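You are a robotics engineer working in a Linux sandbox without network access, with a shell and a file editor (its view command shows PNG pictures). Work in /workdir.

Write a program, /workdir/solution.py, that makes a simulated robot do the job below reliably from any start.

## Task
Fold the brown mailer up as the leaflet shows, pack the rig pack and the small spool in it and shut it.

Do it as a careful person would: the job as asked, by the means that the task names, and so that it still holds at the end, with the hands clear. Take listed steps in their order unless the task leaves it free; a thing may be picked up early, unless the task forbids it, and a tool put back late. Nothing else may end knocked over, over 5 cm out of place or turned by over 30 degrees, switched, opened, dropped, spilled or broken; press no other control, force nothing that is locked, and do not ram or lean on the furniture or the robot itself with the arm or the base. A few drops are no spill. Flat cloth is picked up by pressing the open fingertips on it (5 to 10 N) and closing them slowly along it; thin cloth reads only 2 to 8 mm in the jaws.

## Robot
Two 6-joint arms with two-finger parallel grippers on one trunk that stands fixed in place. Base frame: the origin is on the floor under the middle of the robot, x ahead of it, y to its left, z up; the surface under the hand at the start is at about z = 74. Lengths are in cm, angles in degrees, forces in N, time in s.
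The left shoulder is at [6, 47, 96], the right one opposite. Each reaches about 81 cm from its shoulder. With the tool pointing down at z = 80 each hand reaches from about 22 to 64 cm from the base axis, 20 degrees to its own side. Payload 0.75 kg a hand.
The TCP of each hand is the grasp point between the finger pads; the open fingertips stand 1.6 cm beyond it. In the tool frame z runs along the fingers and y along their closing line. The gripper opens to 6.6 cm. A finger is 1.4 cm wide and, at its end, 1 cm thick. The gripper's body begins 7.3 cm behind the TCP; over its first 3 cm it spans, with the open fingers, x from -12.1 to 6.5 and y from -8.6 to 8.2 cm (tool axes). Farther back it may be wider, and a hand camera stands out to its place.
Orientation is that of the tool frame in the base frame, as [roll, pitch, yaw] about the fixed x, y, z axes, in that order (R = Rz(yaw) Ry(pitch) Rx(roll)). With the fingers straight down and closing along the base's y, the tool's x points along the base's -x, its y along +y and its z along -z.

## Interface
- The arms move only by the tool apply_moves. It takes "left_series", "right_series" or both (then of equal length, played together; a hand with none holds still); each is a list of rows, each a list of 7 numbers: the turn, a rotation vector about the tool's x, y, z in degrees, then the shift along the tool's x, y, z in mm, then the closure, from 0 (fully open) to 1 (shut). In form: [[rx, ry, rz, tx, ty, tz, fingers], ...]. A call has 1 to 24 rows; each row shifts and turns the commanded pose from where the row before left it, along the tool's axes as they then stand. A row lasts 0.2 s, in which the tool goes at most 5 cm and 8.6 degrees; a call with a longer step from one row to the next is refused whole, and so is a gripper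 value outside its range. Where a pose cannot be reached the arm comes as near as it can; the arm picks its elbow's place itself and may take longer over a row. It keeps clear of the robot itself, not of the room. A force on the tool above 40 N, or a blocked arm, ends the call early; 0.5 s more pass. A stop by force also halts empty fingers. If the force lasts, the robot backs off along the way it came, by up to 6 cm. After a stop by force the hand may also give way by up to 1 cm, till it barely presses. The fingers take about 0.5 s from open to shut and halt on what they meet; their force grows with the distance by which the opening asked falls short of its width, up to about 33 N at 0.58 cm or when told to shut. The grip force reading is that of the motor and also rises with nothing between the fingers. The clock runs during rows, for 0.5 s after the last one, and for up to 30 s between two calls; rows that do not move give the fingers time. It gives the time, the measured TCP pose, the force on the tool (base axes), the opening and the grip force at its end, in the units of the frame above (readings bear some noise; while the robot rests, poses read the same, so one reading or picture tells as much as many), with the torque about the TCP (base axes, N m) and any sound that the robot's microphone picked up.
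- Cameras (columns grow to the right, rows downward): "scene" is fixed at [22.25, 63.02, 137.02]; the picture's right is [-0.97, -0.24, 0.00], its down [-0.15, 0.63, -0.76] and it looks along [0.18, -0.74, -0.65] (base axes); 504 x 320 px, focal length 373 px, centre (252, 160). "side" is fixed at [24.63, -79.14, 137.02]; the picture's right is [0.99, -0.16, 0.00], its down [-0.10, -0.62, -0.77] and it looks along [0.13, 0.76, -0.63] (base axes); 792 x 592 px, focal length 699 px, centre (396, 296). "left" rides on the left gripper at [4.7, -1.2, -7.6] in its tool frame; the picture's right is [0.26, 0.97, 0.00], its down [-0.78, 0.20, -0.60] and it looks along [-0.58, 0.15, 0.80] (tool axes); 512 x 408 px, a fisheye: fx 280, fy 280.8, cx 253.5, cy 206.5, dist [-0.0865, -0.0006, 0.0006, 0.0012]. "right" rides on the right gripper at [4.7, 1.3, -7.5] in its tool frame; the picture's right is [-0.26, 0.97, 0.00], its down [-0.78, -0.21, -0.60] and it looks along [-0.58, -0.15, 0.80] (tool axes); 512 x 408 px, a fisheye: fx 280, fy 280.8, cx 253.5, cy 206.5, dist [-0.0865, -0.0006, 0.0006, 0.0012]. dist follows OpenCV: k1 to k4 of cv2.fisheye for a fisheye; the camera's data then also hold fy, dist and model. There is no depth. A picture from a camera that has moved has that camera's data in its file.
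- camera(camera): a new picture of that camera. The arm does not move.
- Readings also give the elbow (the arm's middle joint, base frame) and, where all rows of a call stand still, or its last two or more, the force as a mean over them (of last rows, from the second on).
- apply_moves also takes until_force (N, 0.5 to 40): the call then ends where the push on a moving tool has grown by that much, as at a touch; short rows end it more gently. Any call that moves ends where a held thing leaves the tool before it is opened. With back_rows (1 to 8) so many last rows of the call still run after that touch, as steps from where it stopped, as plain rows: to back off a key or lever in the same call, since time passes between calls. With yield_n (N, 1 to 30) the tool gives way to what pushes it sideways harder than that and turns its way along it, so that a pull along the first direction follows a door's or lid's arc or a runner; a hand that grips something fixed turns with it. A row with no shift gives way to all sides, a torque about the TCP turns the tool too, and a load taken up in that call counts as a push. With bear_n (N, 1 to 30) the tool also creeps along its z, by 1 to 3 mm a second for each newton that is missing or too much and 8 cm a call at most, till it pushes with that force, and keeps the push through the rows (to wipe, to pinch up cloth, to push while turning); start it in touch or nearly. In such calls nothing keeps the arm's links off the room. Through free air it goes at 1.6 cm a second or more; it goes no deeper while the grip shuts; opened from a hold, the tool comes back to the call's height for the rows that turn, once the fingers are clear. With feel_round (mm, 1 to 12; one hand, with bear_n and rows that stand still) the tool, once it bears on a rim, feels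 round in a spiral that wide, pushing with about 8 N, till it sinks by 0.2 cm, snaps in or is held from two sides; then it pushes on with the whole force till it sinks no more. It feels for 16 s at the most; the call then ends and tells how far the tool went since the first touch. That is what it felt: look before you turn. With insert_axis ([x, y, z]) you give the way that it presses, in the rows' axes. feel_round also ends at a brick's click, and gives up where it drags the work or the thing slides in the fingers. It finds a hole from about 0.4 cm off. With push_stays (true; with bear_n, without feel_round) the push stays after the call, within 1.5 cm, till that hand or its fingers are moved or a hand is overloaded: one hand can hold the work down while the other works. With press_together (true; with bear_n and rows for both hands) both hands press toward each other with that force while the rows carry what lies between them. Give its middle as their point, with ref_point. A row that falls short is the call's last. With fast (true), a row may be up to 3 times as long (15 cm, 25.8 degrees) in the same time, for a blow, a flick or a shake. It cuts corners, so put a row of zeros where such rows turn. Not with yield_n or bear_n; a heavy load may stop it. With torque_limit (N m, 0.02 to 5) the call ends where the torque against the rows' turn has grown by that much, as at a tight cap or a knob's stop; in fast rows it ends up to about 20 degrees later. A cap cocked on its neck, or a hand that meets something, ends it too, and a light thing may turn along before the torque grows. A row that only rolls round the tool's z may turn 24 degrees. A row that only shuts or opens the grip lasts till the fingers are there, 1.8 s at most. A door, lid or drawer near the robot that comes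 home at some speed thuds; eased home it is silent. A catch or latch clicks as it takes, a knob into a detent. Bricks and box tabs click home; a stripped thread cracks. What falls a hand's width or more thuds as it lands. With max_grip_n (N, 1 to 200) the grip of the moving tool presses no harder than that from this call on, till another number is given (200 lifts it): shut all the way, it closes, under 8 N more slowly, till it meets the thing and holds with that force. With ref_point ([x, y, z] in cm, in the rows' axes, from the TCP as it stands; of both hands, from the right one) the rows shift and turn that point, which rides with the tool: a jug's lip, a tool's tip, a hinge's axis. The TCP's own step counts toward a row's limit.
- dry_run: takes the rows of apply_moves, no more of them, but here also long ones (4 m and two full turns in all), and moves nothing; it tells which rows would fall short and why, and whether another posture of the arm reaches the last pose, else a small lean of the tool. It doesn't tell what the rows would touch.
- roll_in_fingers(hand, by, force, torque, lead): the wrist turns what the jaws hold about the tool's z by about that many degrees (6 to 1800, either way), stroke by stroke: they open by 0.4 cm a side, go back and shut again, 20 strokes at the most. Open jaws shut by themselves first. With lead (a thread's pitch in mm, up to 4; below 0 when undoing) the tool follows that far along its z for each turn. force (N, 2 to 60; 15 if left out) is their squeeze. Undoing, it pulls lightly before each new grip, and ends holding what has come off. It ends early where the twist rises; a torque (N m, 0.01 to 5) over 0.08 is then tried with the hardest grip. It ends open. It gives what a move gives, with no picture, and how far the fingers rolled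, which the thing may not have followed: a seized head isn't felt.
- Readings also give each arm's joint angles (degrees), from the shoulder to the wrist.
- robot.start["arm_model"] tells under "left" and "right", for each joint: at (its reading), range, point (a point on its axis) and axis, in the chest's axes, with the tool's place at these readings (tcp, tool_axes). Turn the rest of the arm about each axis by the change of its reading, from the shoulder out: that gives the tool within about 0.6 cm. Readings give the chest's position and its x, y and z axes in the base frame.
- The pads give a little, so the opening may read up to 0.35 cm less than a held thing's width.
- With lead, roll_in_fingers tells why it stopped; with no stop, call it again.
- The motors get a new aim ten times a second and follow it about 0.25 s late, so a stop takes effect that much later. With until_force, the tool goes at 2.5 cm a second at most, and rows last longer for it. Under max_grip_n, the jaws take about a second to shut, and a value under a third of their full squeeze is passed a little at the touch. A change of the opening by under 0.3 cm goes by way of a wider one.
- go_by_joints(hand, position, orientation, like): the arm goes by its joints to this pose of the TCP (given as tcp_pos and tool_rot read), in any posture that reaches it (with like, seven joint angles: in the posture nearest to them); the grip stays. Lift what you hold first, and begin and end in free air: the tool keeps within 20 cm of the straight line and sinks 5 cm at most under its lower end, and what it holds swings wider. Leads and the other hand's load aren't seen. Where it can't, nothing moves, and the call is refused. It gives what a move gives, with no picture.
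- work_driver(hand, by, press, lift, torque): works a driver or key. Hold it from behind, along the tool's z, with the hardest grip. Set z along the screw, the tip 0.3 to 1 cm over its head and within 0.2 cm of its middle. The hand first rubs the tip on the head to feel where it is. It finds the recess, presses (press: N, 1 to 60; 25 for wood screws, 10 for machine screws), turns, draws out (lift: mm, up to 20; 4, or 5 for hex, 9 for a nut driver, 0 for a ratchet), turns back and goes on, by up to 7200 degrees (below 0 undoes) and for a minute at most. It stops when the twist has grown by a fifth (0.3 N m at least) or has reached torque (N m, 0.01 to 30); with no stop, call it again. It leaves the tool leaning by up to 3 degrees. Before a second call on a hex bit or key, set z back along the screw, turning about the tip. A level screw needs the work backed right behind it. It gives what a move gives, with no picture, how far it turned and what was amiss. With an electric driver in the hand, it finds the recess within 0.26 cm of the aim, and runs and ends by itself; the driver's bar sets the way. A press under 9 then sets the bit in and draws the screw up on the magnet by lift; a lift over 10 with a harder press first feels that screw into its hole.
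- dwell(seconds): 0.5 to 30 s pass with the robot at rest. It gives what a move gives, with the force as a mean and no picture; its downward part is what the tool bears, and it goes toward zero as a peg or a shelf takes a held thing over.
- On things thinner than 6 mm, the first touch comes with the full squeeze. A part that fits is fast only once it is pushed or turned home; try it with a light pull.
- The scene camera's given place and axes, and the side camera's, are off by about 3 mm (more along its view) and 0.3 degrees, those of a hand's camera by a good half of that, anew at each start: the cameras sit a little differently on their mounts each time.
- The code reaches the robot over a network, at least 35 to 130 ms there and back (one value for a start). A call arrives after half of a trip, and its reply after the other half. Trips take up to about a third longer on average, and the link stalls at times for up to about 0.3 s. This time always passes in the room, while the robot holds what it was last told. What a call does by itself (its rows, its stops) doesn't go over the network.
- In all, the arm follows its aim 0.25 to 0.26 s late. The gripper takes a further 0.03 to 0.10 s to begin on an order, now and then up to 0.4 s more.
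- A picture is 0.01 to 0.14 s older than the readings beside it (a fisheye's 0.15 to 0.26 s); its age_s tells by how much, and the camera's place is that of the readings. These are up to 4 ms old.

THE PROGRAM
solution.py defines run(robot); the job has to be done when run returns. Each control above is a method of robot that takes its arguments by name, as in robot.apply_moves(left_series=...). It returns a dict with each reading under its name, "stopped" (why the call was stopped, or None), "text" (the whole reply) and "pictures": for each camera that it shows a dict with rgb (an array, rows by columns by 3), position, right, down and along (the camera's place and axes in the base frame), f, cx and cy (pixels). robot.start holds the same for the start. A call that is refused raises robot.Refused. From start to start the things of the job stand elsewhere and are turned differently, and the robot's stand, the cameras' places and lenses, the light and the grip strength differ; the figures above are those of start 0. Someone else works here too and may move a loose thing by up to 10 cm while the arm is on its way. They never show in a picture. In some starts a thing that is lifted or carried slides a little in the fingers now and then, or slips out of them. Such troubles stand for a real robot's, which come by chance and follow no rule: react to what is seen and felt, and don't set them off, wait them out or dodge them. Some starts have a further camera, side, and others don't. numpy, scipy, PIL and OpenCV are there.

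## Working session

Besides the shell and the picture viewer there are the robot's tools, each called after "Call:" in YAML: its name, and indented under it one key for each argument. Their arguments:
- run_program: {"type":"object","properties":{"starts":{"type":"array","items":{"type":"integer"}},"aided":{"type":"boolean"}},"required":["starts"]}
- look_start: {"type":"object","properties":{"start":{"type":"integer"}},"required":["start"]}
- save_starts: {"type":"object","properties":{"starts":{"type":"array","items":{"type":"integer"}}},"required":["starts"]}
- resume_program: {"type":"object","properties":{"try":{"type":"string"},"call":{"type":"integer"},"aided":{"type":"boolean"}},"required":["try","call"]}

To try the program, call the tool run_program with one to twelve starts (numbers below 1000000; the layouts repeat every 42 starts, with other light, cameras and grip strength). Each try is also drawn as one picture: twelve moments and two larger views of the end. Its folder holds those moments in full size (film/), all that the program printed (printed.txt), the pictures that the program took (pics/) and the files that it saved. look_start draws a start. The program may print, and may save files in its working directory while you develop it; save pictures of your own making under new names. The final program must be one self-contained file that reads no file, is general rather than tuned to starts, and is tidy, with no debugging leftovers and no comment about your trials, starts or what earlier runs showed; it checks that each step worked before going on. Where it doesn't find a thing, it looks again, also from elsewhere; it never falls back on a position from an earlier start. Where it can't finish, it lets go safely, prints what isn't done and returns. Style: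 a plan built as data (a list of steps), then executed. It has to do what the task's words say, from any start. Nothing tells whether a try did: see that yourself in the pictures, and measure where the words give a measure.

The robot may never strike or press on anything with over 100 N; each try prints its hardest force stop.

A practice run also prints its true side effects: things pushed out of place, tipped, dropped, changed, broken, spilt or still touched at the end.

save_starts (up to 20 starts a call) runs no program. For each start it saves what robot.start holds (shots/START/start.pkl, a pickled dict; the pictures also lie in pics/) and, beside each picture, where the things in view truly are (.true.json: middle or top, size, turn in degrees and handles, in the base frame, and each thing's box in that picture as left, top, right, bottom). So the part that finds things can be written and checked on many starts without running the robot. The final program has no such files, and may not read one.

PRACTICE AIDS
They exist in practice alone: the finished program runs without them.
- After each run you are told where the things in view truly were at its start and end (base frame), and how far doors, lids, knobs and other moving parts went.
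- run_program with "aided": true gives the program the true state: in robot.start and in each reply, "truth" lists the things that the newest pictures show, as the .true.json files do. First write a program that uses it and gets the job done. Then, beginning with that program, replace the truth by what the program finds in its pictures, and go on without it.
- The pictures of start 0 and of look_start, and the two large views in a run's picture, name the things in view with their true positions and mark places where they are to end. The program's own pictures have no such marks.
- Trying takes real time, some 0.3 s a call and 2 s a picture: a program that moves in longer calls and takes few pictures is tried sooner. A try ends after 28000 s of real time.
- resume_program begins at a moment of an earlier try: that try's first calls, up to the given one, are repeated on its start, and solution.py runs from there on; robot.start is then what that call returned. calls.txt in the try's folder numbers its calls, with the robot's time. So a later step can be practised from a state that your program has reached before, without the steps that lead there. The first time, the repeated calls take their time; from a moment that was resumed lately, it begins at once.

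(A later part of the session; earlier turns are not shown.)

```bash
cd /workdir && wc -l parts/*.py && cat solution.py && cat harness.py
```

```text
   348 parts/1_base.py
   194 parts/2_model.py
   499 parts/3_eyes.py
   233 parts/4_moves.py
   699 parts/5_job.py
   148 parts/7_plan.py
  2121 total
import sys; sys.path.insert(0,'/workdir')
from harness import *
def run(robot):
    for st in PLAN: st.rounds=min(st.rounds,2)
    TRACE2.append('ratchet')
    go(robot,truth='rescue',stop=3)
"development only: runs mailer.py with logging, checkpoints and (optionally) the truth in place of vision"
import sys,os,time,pickle,copy,traceback
sys.path.insert(0,'/workdir')
import mailer
from mailer import *
np.set_printoptions(precision=1,suppress=True,linewidth=200)
NAMES={'front wall':'front','back wall':'back','lid':'lid','tuck flap':'tuck'}
for w,s in(('left','L'),('right','R')):
    NAMES.update({f'{w} front ear':'front_ear'+s,f'{w} back ear':'back_ear'+s,f'{w} lid wing':'wing'+s,f'{w} outer wall':'outer'+s,f'{w} wall top':'top'+s,f'{w} inner wall':'inner'+s})
short=lambda n:n.replace('front_ear','fe').replace('back_ear','be').replace('outer','o').replace('inner','i').replace('top','t').replace('wing','w')
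def log(*a):
    with open('log.txt','a') as f: print(*a,file=f)
class Proxy:
    def __init__(s,robot,calls=0):
        s.robot,s.start,s.Refused,s.calls,s.truth,s.time,s.pics=robot,robot.start,robot.Refused,calls,{},0,[]; s.note(robot.start); s.wait=0; s.peak=0
    def note(s,r):
        for t in r.get('truth') or []: s.truth[t['name']]=dict(t,call=s.calls)
        s.time=r.get('time',s.time)
    shown={}; nth=0
    def trace(s,r,kw):
        h='left' if 'left_series' in kw else 'right'; b=s.job.box; A={NAMES[t['name'][13:]]:t['now'] for t in r.get('truth') or [] if 'now' in t and t['name'][13:] in NAMES}
        new={k:v for k,v in A.items() if abs(v-s.shown.get(k,0))>2}; s.shown={**s.shown,**new}
        log('    ~%s w%.2f/%.0f'%(h[0],r[h+'_grip_width'],r[h+'_finger_force']),'F%d,%d,%d'%tuple(np.array(r[h+'_ft_force'])@b.R),' '.join(f'{short(k)}={v:.0f}' for k,v in new.items()))
    def fine(s,r):
        j=s.job; b=j.box; a=copy.copy(j.left); a.read(r); p,R=a.pose(a.q); T={t['name'][6:]:t for t in r.get('truth') or [] if t['name'].startswith('brown')}
        f=lambda x:'%.1f,%.1f'%tuple(((np.array(x)-b.origin)@b.R)[1:]); g=lambda n,k='centre':T.get('mailer'+n,{}).get(k)
        ac=R[:,1]*np.sign(R[:,1]@b.R[:,1])*a.width/2; c=lambda n:f(j.offset+g(n,'pivot')) if g(n) else '-'; n=lambda n:'%.0f'%g(n,'now') if g(n) else '-'
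        log('    =%d'%s.calls,'%s %s'%(g('','yaw'),g('','tilt')),'lid',n(' lid'),c(' lid'),'tuck',n(' tuck flap'),c(' tuck flap'),'wR',n(' right lid wing'),'| front',f(p-ac),'rear',f(p+ac),'w%.2f/%.0f'%(a.width,r['left_finger_force']),'F%d,%d'%tuple((a.force@b.R)[1:]),'R%.2f/%.0f'%(r['right_grip_width'],r['right_finger_force']))
    def __getattr__(s,name):
        def call(**kw):
            t=time.time(); s.calls+=1
            try: r=getattr(s.robot,name)(**kw)
            except s.Refused as e: log('    refused',name,str(e)[:110]); raise
            s.wait+=time.time()-t; s.note(r)
            if name=='camera': s.pics.append((s.calls,kw['camera'])); s.nth+=1
            if r.get('stopped'): log('    stop',s.calls,re.sub('the held thing |; the commanded.*|stopped in |the force on the tool passed its limit at |\\(the readings.*','',str(r['stopped']))[:70])
            if TRACE and name=='apply_moves' and (lambda h:r[h+'_grip_width']>.5 and r[h+'_finger_force']>2 or r[h+'_ft_force'][2]>7)('left' if 'left_series' in kw else 'right') and s.job.key.split()[0] in TRACE: s.trace(r,kw)
            if mailer.ROWS<24 and name in('apply_moves','go_by_joints'): s.fine(r)
            for m in re.findall('heard[^\n]*',r['text']): log('    ',m[7:30])
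            return r
        return call
class DevJob(Job):
    use_truth=True; offset=NOTHING; last=NOTHING; shown={}; key=''
    def true_box(s,base,since):
        T={k:t for k,t in s.rig.robot.truth.items() if t['call']>=since}
        if 'brown mailer' not in T: return None,{}
        m=T['brown mailer']; A={NAMES[k[13:]]:t['now'] for k,t in T.items() if 'now' in t and k[13:] in NAMES}
        s.tilt=m['tilt']
        return Box(s.offset+[*m['centre'][:2],m['yaw']],{**base.angles,**{k:v for k,v in A.items() if abs(v)>1.5 or base[k]}}),A
    def choose(s,arm,*a,**k):
        r=s.chosen=super().choose(arm,*a,**k); return r
    def approach(s,*a,**k):
        try: return super().approach(*a,**k)
        finally: r=s.chosen; sys._getframe(1).f_code.co_name=='present' or log('   ',','.join('%.3g'%v for v in np.hstack(r[2])) if r[2] else '','' if r[0]>.7 else '%.1f %s'%(r[0],r[1][4:10]))
    def begin(s,*a,**k):
        r=super().begin(*a,**k)
        return r
    def observe(s,states,doubt):
        rb=s.rig.robot; since=rb.calls+1; rb.pics=[]; t0=time.process_time()
        state=dict(states=[(b.pose,b.angles) for b in states],doubt=doubt,arms=copy.deepcopy(s.rig.arms),grips=[g.name for g in s.grips.values()],step=s.key,
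                   cameras={n:(c.errors.copy(),c.table,c.table_share) for n,c in s.eyes.cameras.items()})
        try: seen=super().observe(states,doubt); err=None
        except Stuck as e: seen,err=None,e
        true,A=s.true_box(states[0],since)
        pickle.dump(dict(state,pics=rb.pics,nth=rb.nth,true=true and (true.pose,true.angles),known=A),open('look_%03d.pkl'%since,'wb'))
        ref=true or seen
        if ref:
            new={k:v for k,v in ref.angles.items() if abs(v-s.shown.get(k,0))>2.5}; s.shown={**s.shown,**new}
            off='' if not true else 'LOST' if seen is None else (str(seen.pose-true.pose) if seen.apart(true)>.5 else '')+' '.join(f'{short(k)}{seen[k]-v:+.0f}' for k,v in A.items() if abs(seen[k]-v)>5)
            moved=abs(ref.pose-s.last)@[1,1,.3]>.9; s.last=ref.pose if moved else s.last
            if new or off or moved: log('    @%d'%since,'%.1f,%.1f,%.0f'%tuple(ref.pose) if moved else '',' '.join(f'{short(k)}={v:.0f}' for k,v in new.items()),('TILT%d'%s.tilt if true and s.tilt else ''),'<'+off+'>' if off else '')
        if s.use_truth=='rescue' and true:
            if seen is None or seen.apart(true)>1.5 or max(abs(seen[k]-v) for k,v in A.items() if k[:3] not in('top','inn'))>16: log('    RESCUE'); return true
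        elif s.use_truth and true: return true
        if err: raise err
        return seen
    def spot(s,item):
        rb=s.rig.robot; rb.pics=[]; since=rb.calls+1; seen=super().spot(item); t=rb.truth.get(item.name); fresh=t and t['call']>=since
        place=np.array([*t['centre'],t['yaw']]) if fresh else None
        if fresh and seen is not None:
            e=seen-place; e[3]=0 if item.round else wrap(2*e[3])/2
        log('    item',rb.pics[-1][1],'' if seen is None else seen,'NONE' if seen is None else '<%s>'%e if fresh else '', 'TILT%d'%t['tilt'] if fresh and t.get('tilt') else '', 'inbox '+str((place[:3]-s.box.origin)@s.box.R) if fresh and s.box.contains(place[:3]) else '')
        pickle.dump(dict(arms=copy.deepcopy(s.rig.arms),pics=rb.pics,nth=rb.nth,truth=rb.truth,box=(s.box.pose,s.box.angles),item=item.name,cameras={n:(c.errors.copy(),c.table,c.table_share) for n,c in s.eyes.cameras.items()}),open('item_%03d.pkl'%rb.calls,'wb'))
        return place if s.use_truth and fresh and seen is None else seen
    def off_middle(s,item):
        r=super().off_middle(item); t=s.rig.robot.truth.get(item.name); p,R=s.right.pose(s.right.q)
        log('    inhand',r@s.box.R,'true',(s.offset+t['centre']-p-held_middle(R))@s.box.R if t else ''); return r
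    def save(s,name):
        rb=s.rig.robot; s.rig.robot=None; shots=s.eyes.shots; s.eyes.shots=[]; 
        try: pickle.dump(s,open(name,'wb'))
        finally: s.rig.robot=rb; s.eyes.shots=shots
def wrap_steps():
    for i,stage in enumerate(PLAN):
        for step in stage.steps:
            def act(job,*args,inner=step.act,i=i):
                rb=job.rig.robot; job.key=inner.__name__+''.join(' '+str(getattr(a,'name',a)) for a in args[:1]); job.stage=i
                log(f'{job.key} c{rb.calls}')
                if job.key in FINE: mailer.ROWS=FINE[job.key]
                try: inner(job,*args)
                except Stuck as e: log('    STUCK','' if str(e).startswith('stopped') else e); raise
                finally: mailer.ROWS=24
            step.act=act
FINE={}; T0=time.time(); TRACE=[]; mailer.print=lambda *a:None
def go(robot,truth=True,stop=99,resume=None,first=None,trace=()):
    wrap_steps()
    if resume:
        job=pickle.load(open(resume,'rb')); job.rig.robot=Proxy(robot,int(resume[-7:-4])); first=job.stage if first is None else first
    else: job=DevJob(Proxy(robot)); first=0
    job.use_truth=truth; rb=job.rig.robot; rb.job=job; TRACE.extend(trace)
    try:
        for i,stage in list(enumerate(PLAN))[first:stop]:
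            if not complete(job,stage): log('FAILED',stage.name); print('FAILED',stage.name); break
        else: log('ALL DONE')
        log(f'end call {rb.calls} t={rb.time:.0f} real={time.time()-T0:.0f}/{rb.wait:.0f}')
        if stop==99:
            for arm in(job.left,job.right): job.park(arm)
    except Exception: log(traceback.format_exc()); print('CRASH')
    return job
def survey_report(job):
    m=job.rig.robot.truth.get('brown mailer')
    if m: job.offset=(job.box.pose-[*m['centre'][:2],m['yaw']])*[1,1,0]; log('    blank off',job.offset)
    for n,c in job.eyes.cameras.items():
        res=[v.reckoned(c.errors).offset_to(seen.carried(job.box.R,job.box.origin)) for v,seen,_ in job.eyes.shots if v.camera is c]
        log('   ',n,len(res),c.errors,'rms',np.sqrt(np.mean(np.square(res),0)).round(2).tolist() if res else '')
    t=job.table; img=np.dstack([t.to_leaflet==0,t.to_edge>0,t.to_board==0]).astype(np.uint8)*200
    for pose,col in((job.box.pose,(255,255,255)),(job.station(FOLDING,job.box),(0,0,0))):
        for p in job.box.moved(pose).rim(): i,k=np.rint((p[:2]-t.CORNER)/t.CELL).astype(int); img[np.clip(i,0,159),np.clip(k,0,219)]=col
    cv2.imwrite('table.png',img[::-1,::-1])
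_sw=mailer.straddle_ways; _go=Rig.go
def rgo(s,arm,*ways,**how):
    rb=s.robot; k=getattr(getattr(rb,'job',None),'key','')
    r=_go(s,arm,*ways,**how)
    if k[:4] in('ratc','drag') and 'ratchet' in TRACE2:
        t=rb.truth.get('brown mailer front wall' if 'front' in k else 'brown mailer left back ear',{}); m=rb.truth['brown mailer']['centre']
        log('    [%s%d %s w%.2f/%.2f a%.0f x%.1f]'%('t%.1f '%rb.job.tilts['front'] if 'front' in k and len(ways)==3 else '',-arm.push[2],'%d,%d'%tuple((arm.force@rb.job.box.R)[1:]),arm.width,arm.gap,t.get('now',-1),m[0]))
    return r
TRACE2=[]
if Rig.__name__=='Rig': Rig.go=rgo
_survey=Job.survey
def survey(job): _survey(job); survey_report(job)
PLAN[0].steps[0].act=survey
```

```bash
cd /workdir && ls runs | tail -20 && grep -l -E "RESCUE|LOST" runs/087_*/log.txt; grep -E "RESCUE|LOST|force" runs/087_*/log.txt | cut -c1-220 | head -30
```

```text
084_start49
084_start53
085_start43
085_start46
085_start48
085_start50
086_start45
086_start51
086_start52
086_start57
087_start45
087_start49
087_start50
087_start51
087_start52
087_start54
087_start55
087_start56
087_start58
087_start60
```

```bash
cd /workdir && cat parts/7_plan.py && sed -n 1,250p parts/5_job.py
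```

```text
# ---------------------------------------------------------------- the plan

@dataclass
class Step:
    """What to do, how to tell that it is done, and how often to try."""
    act: callable
    done: callable
    args: tuple = ()
    tries: int = 2
    needed: bool = True


@dataclass
class Stage:
    """Steps that are begun again from the first when one of them fails. The last one is the stage's aim."""
    name: str
    steps: list
    rounds: int = 3


def past(name, angle):
    return lambda job: (job.box[name] - angle) * np.sign(angle) >= 0


def either(*tests):
    return lambda job: any(test(job) for test in tests)


def holding(*names):
    return lambda job: any(map(job.holds, names))


def touching_at(*names):
    return lambda job: any(grip.name in names for grip in job.grips.values())


def near(station, within):
    return lambda job: job.is_at(station, within)


def folded_in(ear):
    """The ear stands well in, a little less so after some tries, or the side flap already lies over it."""
    return Step(Job.fold_ear, either(lambda job: job.box[ear] > 84 - 5 * max(job.attempt, 1), past('outer' + ear[-1], 30)),
                (ear,), 3)


def front_is_up(job):
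    """High enough to be pushed over. Each stroke slides the blank away, which leaves the hand room to get in lower."""
    return job.box['front'] > (21 if not job.is_at(FOLDING, 4) else 32 if job.round else 27)


def has_corner(job):
    return touching_at('corner')(job) and job.box['tuck'] > 85


def made_fast(side):
    return [Step(Job.latch_again, lambda job: side in job.latched, (side,), 1, False),
            Step(Job.seat, lambda job: side in job.seated, (side,))]


TUCKED = past('lid', 62)
PLAN = [
    Stage('finding the blank', [Step(Job.survey, lambda job: job.table is not None, tries=4)], 1),
    Stage('raising an ear as a handle', [
        Step(Job.drag, near(FOLDING, 6), tries=4, needed=False),
        Step(Job.ratchet, past('back_earL', 36), ('back_earL', 7.6), 6)]),
    Stage('folding the front wall up', [
        Step(Job.carry, near(FOLDING, 3)),
        Step(Job.ratchet, past('front', 11), ('front', 3), 4),
        Step(Job.ratchet, front_is_up, ('front', 3), 3, False),
        Step(Job.crease_front, past('front', 78), tries=1)], 6),
    Stage('folding the back wall up', [
        Step(Job.carry, near(FOLDING, 3)),
        Step(Job.raise_back, past('back', 55))]),
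    Stage('closing the left side', [
        Step(Job.raise_back, either(near(BOXING, 6), past('back_earL', 30)), tries=1, needed=False),
        Step(Job.hold_back, holding('back')),
        Step(Job.recline, past('lid', -38)),
        *map(folded_in, ('back_earL', 'front_earL', 'back_earL')),
        Step(Job.right_front, past('front', 84)),
        Step(Job.close_left, past('outerL', 82), tries=1),
        *made_fast('L')]),
    Stage('closing the right side', [
        Step(Job.tip_up, either(holding('wall'), past('outerR', 82))),
        *map(folded_in, ('back_earR', 'front_earR', 'back_earR')),
        Step(Job.close_right, past('outerR', 82), tries=1),
        *made_fast('R')]),
    *[Stage('packing the ' + item.name, [Step(Job.pack, lambda job, name=item.name: name in job.packed, (item,))], 4)
      for item in (PACK, SPOOL)],
    Stage('folding the wings and the tuck flap in and shutting the lid', [
        Step(Job.hold_lid, either(past('wingL', 40), holding('lid', 'wing'))),
        Step(Job.hold_down, either(touching_at('lid', 'strip', 'wing'), TUCKED)),
        Step(Job.clasp_lid, either(holding('wing'), TUCKED), tries=1),
        Step(Job.fold_wing, either(past('wingL', 84), TUCKED), tries=3),
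        Step(Job.curl_tuck, either(has_corner, TUCKED), tries=1),
        Step(Job.prop, either(touching_at('prop'), TUCKED), tries=1, needed=False),
        Step(Job.tuck_in, TUCKED, tries=1),
        Step(Job.press_lid, lambda job: job.pressed and job.box['lid'] > 85)], 5),
]


def recover(job, why):
    print(f'Trying again: {why}.')
    for arm in sorted((job.left, job.right), key=lambda arm: arm in job.grips):
        try:
            job.back_off(arm)
        except (Stuck, job.rig.robot.Refused):
            job.grips.pop(arm, None)
    try:
        job.find_again()
    except (Stuck, job.rig.robot.Refused) as why:
        print(f'Still {why}.')


def take(job, step):
    """Try a step till it is done."""
    for job.attempt in range(step.tries):
        if step.done(job):
            break
        held = bool(job.grips)
        try:
            step.act(job, *step.args)
        except (Stuck, job.rig.robot.Refused) as why:
            recover(job, why)
            if held:
                return False
    return step.done(job) or not step.needed


def complete(job, stage):
    for job.round in range(stage.rounds):
        if stage.steps[-1].done(job) or all(take(job, step) for step in stage.steps):
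            return True
    return False


def run(robot):
    job = Job(robot)
    for index, stage in enumerate(PLAN):
        if not complete(job, stage):
            print('Not done: ' + ', '.join(later.name for later in PLAN[index:]) + '.')
            break
    for arm in sorted((job.left, job.right), key=lambda arm: arm in job.grips):
        for _ in range(2):
            try:
                job.park(arm)
            except (Stuck, robot.Refused) as why:
                recover(job, why)
# ---------------------------------------------------------------- the moves, as ways

SPINS = range(0, 360, 30)
MIDDLE = -1.5   # where along the mailer the lid is shut


def straddle_ways(box, name, along, spin, lean, top, tilt, press=19, width=None):
    """Raise a flat panel a little: one finger presses beside its hinge, the other
    squeezes its edge, and the hand tips over about the first one."""
    hinge, azimuth, size = ((along, -5.15), 90, 5.8) if name == 'front' else ((-8.5, along), 0, 4.8)
    reach = size * cosd(box[name]) + CARD / 2 * sind(box[name])
    inset = np.clip(6.15 - reach, .45, .5 + max(box[name], 0) / 25)
    span, tight = min(OPEN, reach + inset + .9), reach + inset - .3
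    inward, foot = box.R @ heading(azimuth), box.at(*hinge, 0)

    def at(angle, apart, force, gap, up=0, rows=1):
        across = inward * cosd(angle) - EZ * sind(angle)
        if angle >= 0:
            p = foot + (inset + .85) * inward + CARD * EZ - (apart / 2 + .85) * across
        else:
            p = foot + inset * inward + max(CARD, (apart + .85) * sind(-angle)) * EZ - apart / 2 * across
        return Way(p + (up + .67 * abs(sind(lean))) * EZ, box.tool(azimuth, angle, azimuth + spin, lean), gap,
                   -force * EZ, rows)
    width, gap = width or tight, tight - 1.1
    last = width - .012 * top
    return ([at(tilt - .5, span, 0, span, 1.5 + size * sind(box[name])), at(tilt - .5, span, 0, span, .6),
             at(tilt, span, press, span, rows=3)], [at(tilt, tight, press, gap, rows=2)],
            [at(angle, width - .012 * angle, press, gap) for angle in np.arange(1, top + 1, 5.)],
            [at(top, last, 0, gap, .3, 2), at(top - 5, last, 0, OPEN, 1), at(0, OPEN, 0, OPEN, 1.5), at(0, OPEN, 0, OPEN, 6)])


def pinch_ways(box, first, name, at, depth, azimuth, sign, slack):
    """Fork a panel, some way in from its edge, and shut on it so that it turns to the first state."""
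    p, R = first.pinch(name, at, azimuth, sign)
    edge, up, shut = at + depth * heading(azimuth)[:2], first.panel(name)[0][:, 2], []
    for state in [box] + box.toward(first):
        gap = depth * abs(np.tan(np.radians(first[name] - state[name])))
        shut.append(Way(p + state.on(name, *edge) - first.on(name, *edge) + up * gap / 2, R, gap + CARD, box=state))
    p, gap = shut[0].p, min(shut[0].gap + 2 * slack, OPEN)
    return ([Way(p - (depth + 2) * R[:, 2], R, gap), Way(p, touch=1)],
            [replace(shut[0], rows=2)] + shut[1:] + [Way(gap=0, rows=2)])


def push_ways(box, name, point, top, rest, axes, shun=()):
    """The shut fingertips push a panel over to the angle top and let it come back."""
    def at(angle, off=0):
        state, R = box.folded(**{name: angle}), axes(angle)
        p = touching(state, name, point, R, off)
        return Way(np.r_[p[:2], max(p[2], TABLE + lowest(R) + .3)], R, 0, box=state, shun=shun)
    first, last = at(box[name], 1.2), at(rest, 1)
    return ([replace(first, p=first.p - 6 * first.R[:, 2]), first] + [at(a) for a in np.linspace(box[name], top, 14)],
            [at(a) for a in np.linspace(top, rest + 8, 6)] + [last, replace(last, p=last.p - 6 * last.R[:, 2])])


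def front_ways(box, along, under, spin, aside, top, rest):
    """The shut fingertips push the front wall over from behind its upper edge, hard near the end."""
    def at(angle, off=0):
        state, tilt = box.folded(front=angle), np.interp(angle, (40, 80), (under, 10))
        R, depth = turn(-aside * box.R[:, 1]) @ box.tool(270, tilt, spin), np.interp(angle, (25, 45), (1, 1.4))
        p = behind(state.on('front', along, -10.95, -CARD / 2), box.R[:, 1], EZ, max(angle, 77 - tilt), depth, R, 0, off)
        push = unit(state.panel('front')[0][:, 2] - EZ) * np.interp(angle, (132, 150), (0, 20))
        return Way(np.r_[p[:2], max(p[2], TABLE + lowest(R) + .1)], R, 0, push, box=state)
    sweep = lambda a, b, step: [at(angle) for angle in np.linspace(a, b, int(abs(b - a) / step) + 2)]
    first, last = at(box['front'], 1.3), at(rest, 1)
    return ([replace(first, p=first.p + 5 * EZ), first] + sweep(box['front'], top, 8),
            sweep(top, rest + 4, 10) + [last, replace(last, p=last.p + 6 * EZ)])


def recline_ways(box, azimuth, spin, top):
    """The shut fingertips bend the lid back by the end of the tuck flap."""
    def at(angle, off=0):
        state, R = box.folded(lid=angle), box.tool(azimuth, 20, spin)
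        edge = state.on('tuck', -2, 26.2, CARD / 2)
        return Way(behind(edge, box.R[:, 1], EZ, 180 - box['back'] - angle, 2.6, R, 0, off), R, 0, box=state)
    first, last = at(box['lid'], 2), at(.45 * top, 1.5)
    return ([replace(first, p=first.p + 4 * EZ), first] + [at(a) for a in np.linspace(box['lid'], top, 9)],
            [at(a) for a in np.linspace(top, top / 2, 4)] + [last, replace(last, p=last.p + 4 * EZ)])


def astride(box, side, along, spin, lean, thickness=1., height=1.):
    """The hand's pose with a finger on either side of a side wall."""
    return box.at(SIDE[side] * (8.98 - thickness / 2), along, height), box.tool(0, 0, spin, lean)


def side_angles(side, outer=0, top=0, inner=0):
    return {'outer' + side: outer, 'top' + side: top, 'inner' + side: inner}


def side_outcomes(side):
    """A side that is latched, one that has sprung half open, and a flap that got away."""
    return [{**side_angles(side, *flap), 'front_ear' + side: ears, 'back_ear' + side: ears} for *flap, ears in
            ((90, 79, 100, 90), (51, 54, 62, 82), (51, 37, 67, 82), (30, 15, 15, 82), (10, 3, 3, 82))]


def side_ways(side, along, spin, lean, raised, level, under):
    """One finger scoops the side flap up and rolls it over; the other stays outside the wall.
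    The mailer goes from raised to level meanwhile; the finger comes in below the angle under.
    A flap that has sprung half open is first set upright by the outer finger."""
    sign = SIDE[side]
    outer, top, inner = (raised[name] for name in side_angles(side))
    keys = np.array([[under, top, inner, 42, 0], [25, top + 3, inner + 3, 36, 0], [50, top + 8, inner + 8, 20, 0],
                     [85, top + 18, inner + 18, 12, 2.5], [90, 45, 45, 12, 5.6], [90, 55, 55, 9, 5.2], [90, 68, 67, 3, 4]])
    sprung = outer > 30
    if sprung:
        keys[:5] = np.linspace([outer - 12, top, inner, 38, 6.4], [90, top, inner, 30, 6.4], 5)
    states, ways = [raised] * 5 + raised.toward(level, count=8) + [level] * 12, []
    for t, box in zip(np.arange(25) / 4, states):
        *angles, tilt, gap = (np.interp(t, range(7), column) for column in keys.T)
        state, tilt = box.folded(**side_angles(side, *angles)), tilt + box['tip']
        R = box.tool(90 - 90 * sign, tilt, spin, lean * np.clip(t - 1.4, 0, 1))
        edge = state.on('inner' + side, sign * 20.95, along, -CARD / 2)
        p = behind(edge, -sign * box.R[:, 0], box.R[:, 2], max(sum(angles), 80 - tilt), 1.7, R, gap + 1e-6)
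        if sprung and t <= 4:
            p = state.on('outer' + side, sign * 13.1, along, -CARD / 2) + gap / 2 * R[:, 1] * np.sign(R[2, 1])
        if not (sprung and 4 < t < 5):
            ways.append(Way(np.r_[p[:2], max(p[2], TABLE + .9)], R, gap, step=9, box=state))
    outside = replace(ways[0], p=ways[0].p + 3.5 * sign * raised.R[:, 0], step=3)
    return ([replace(outside, p=outside.p + 5 * EZ), outside, ways[0]], ways[1:17],
            ways[17:] + [Way(*astride(level, side, along, spin, lean, 3.8), 3.8, rows=3, box=ways[-1].box)])


def held_middle(R):
    """From the fingertips to the middle of an item that they hold."""
    return (THICK / 2 - lowest(R) - .6) * R[:, 2] / R[2, 2]


def pack_ways(box, item, place, slot, gate, grasp, spin, lean):
    """Pick an item up from above, take it round the lid and lay it in the mailer with the jaws across its width."""
    R0 = hand_axes(0, 0, grasp, lean)
    swing = wrap(box.pose[2] + spin - grasp)
    R1 = turn(EZ * swing) @ R0
    p0, p1 = place[:3] - held_middle(R0), box.at(slot, 0, CARD + .9 + THICK / 2) - held_middle(R1)
    lifted, above = p0 + 3.5 * EZ, p1 + 7.4 * (EZ - .5 * R1[:, 2]) / (1 - .5 * R1[2, 2])
    gate = np.r_[box.at(gate, -1, 0)[:2], above[2]]
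    held, brushed = partial(Way, gap=item.width, touch=-1), box.folded(lid=box['lid'] - 10)
    return ([Way(p0 - 8 * R0[:, 2], R0, OPEN), Way(p0, step=1.5)],
            [held(lifted, step=1.5)] + [held(lifted + (gate - lifted) * [part, part, min(1, 2 * part)],
                                             turn(EZ * swing * part) @ R0) for part in np.arange(1, 7) / 6],
            [held((gate + above) / 2), held(above, rows=3), Way(p1, step=1.2, box=brushed, shun=('topL', 'topR'))],
            [Way(gap=item.width + .35, rows=4, box=brushed), Way(p1 + (above - p1) / 4, step=1), Way(gap=4, rows=3), Way(above),
             Way(above + 5 * EZ, gap=OPEN)])


def clasp(box, name, point, R, slack=OPEN, off=0):
    """One finger touches a flap of the lid near a point; the other keeps some slack behind the lid."""
    normal = box.panel('lid')[0][:, 2]
    sign = np.sign(R[:, 1] @ normal)
    ahead, tip = sign * R[:, 1], touching(box, name, point, R, off, FINGER * [1, sign, 1])
    gap = min(OPEN, max((tip - box.on('lid', 0, 16, -CARD / 2)) @ normal, 0) / (ahead @ normal) + slack)
    return Way(tip - gap / 2 * ahead, R, gap, box=box)


def on_wing(box, side, slope, sign, angle, *more):
    """The hand comes along the lid from one side and clasps that wing, folded to an angle."""
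    R = box.pinch('lid', (0, 0), 90 - SIDE[side] * (90 - slope), sign)[1]
    return clasp(box.folded(**{'wing' + side: angle}), 'wing' + side, (SIDE[side] * 11.5, 16.7), R, *more)


def wing_ways(box, side, slope, sign, top):
    """One finger brings a wing round, and the jaws squeeze it toward the lid. Then they let it go."""
    at, start = partial(on_wing, box, side, slope, sign), min(box['wing' + side], 110)
    first, last = at(start, OPEN, 1.3), at(92, OPEN, .8)
    return ([replace(first, p=first.p - 3 * first.R[:, 2]), first] + [at(angle) for angle in np.linspace(start, 120, 12)] +
            [at(angle, slack) for angle, slack in zip(np.linspace(128, top, 6), (2, 1.2, .6, .3, 0, 0))],
            [replace(at(angle, slack), rows=2) for angle, slack in ((145, .5), (125, 1), (105, 1.5))] +
            [last, replace(last, p=last.p - 3 * last.R[:, 2])])


def on_corner(box, spin, lean, lid, tuck, tilt=-23, slack=OPEN, sink=0, off=0):
    """The hand comes from above and clasps the corner between the lid and the tuck flap."""
    way = clasp(box.folded(lid=lid, tuck=tuck), 'tuck', (MIDDLE, 24.75), box.tool(270, tilt, spin, lean), slack, off)
    return replace(way, p=way.p + sink * way.R[:, 2])


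def curl_ways(box, spin, lean):
    """One finger curls the tuck flap over, and the other comes to rest on the lid."""
    at = partial(on_corner, box, spin, lean, box['lid'])
    first = at(box['tuck'], off=1.5)
    return ([replace(first, p=first.p - 2.5 * first.R[:, 2]), first] + [at(tuck) for tuck in np.linspace(box['tuck'], 100, 10)] +
            [at(104, slack=.8, sink=.3), at(108, slack=0, sink=.4)])


def shut_ways(box, spin, lean):
    """The jaws squeeze the corner and take the tuck flap down behind the front wall. Then the front finger
    lets it go while the rear one presses the lid home. The lid's slope counts from the vertical."""
    upright, tight = 90 - box['back'], 3.8

    def pressing(slope, tilt, gap, push):
        state, across = box.folded(lid=upright + slope, tuck=100), box.R[:, 1] * cosd(tilt) + EZ * sind(tilt)
        p = state.on('lid', MIDDLE, 16.8, -CARD / 2) - max(gap, 4.2) / 2 * across + .67 * abs(sind(lean)) * EZ
        return Way(p, box.tool(270, tilt, spin, lean), gap, -push * EZ, box=state)
    down = [replace(on_corner(box, spin, lean, upright + slope, 116, slope - 32, 0, .4), gap=tight)
            for slope in np.linspace(box['lid'] - upright, 64, 12)]
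    home = [pressing(*key) for key in ((69, 24, tight, 1), (72, 14, tight, 2), (77, 3, 4.9, 3), (83, -6, 5.6, 4), (89, -6, 5.6, 11))]
    return ([replace(down[0], rows=6)] + down[1:] + home,
            [replace(home[-1], p=home[-1].p + rise * EZ, push=NOTHING, rows=2) for rise in (1, 8)])


def prop_ways(box, along, azimuth, tilt, spin):
    """The shut fingertips come to stand against the back wall."""
    R = box.tool(azimuth, tilt, spin)
    clear, against = (touching(box, 'back', (along, 9.2), R, off) for off in (2, -.15))
    return [[Way(clear + box.R @ [13 - along, 1, 2], R, 0), Way(clear), Way(against, step=.8, rows=3)]]


# ---------------------------------------------------------------- the steps

# Where the mailer is best worked on.
FOLDING, BOXING, TIPPED, CLOSING, SHUTTING = (36, 19, -82), (35, 17, -106), (32, 13, -90), (31, 9.5, -92), (31.5, 9.5, -96)
LEAN = 18       # of the lid, as it goes from the right hand to the left
# The opening, the downward push and the inward tilts with which a side wall's tab is worked into its slot.
ROCKING = [(0, 5, (8, 0, 8)), (.65, 3, (4, -2, 5)), (0, 12, (-5, 11)), (.85, 3, (4, -1, 4)), (0, 18, (-2, 14, 0, 14)),
           (.5, 8, (-4, 8, -4, 8))]
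SIGHTS = [((9, -4, 16), 0, 15, 180), ((8, -4, 9), 0, 40, 180), ((5, -6, 14), 50, 30, 150),
          ((12, -2, 11), -40, 30, 210), ((10, -5, 12), 20, 25, 230), ((12, -3, 15), 0, 35, 130)]
LOOKOUTS = [(38, -18, 96), (50, -8, 96), (32, 0, 98), (34, -34, 96)]


class Job(Hands):
    def __init__(self, robot):
        super().__init__(robot)
        self.round, self.attempt, self.pressed = 0, 0, False
        self.tilts = {'back_earL': -2.5, 'front': -2.3}
        self.latched, self.seated, self.fetched, self.packed = set(), set(), set(), set()

    def overview(self, x=35, y=8):
        self.park(self.right)
        self.travel(self.left, self.left.posture(np.array([x, y, 100.]), frame(-EZ, EY)), OPEN)
        return [self.eyes.view(name) for name in self.eyes.fixed + ['left']]

    def find_again(self):
        try:
            self.look()
        except Stuck:
            self.overview()
            self.look()

    def survey(self):
        """Find the blank, learn the arms' and cameras' errors from it, and map the table."""
        eyes = self.eyes
        eyes.forget()
        views = (self.overview(30, 8 + 10 * (self.attempt - 1)) if self.attempt else
                 [eyes.view(name, picture) for name, picture in self.rig.robot.start['pictures'].items()])
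        found = eyes.find_blank(views)
        if not found.good:
            raise Stuck('the blank is not to be seen')
        self.box = found.box
        for view in views:
            eyes.sight(view, self.box)
        for arm in (self.right, self.left):
```

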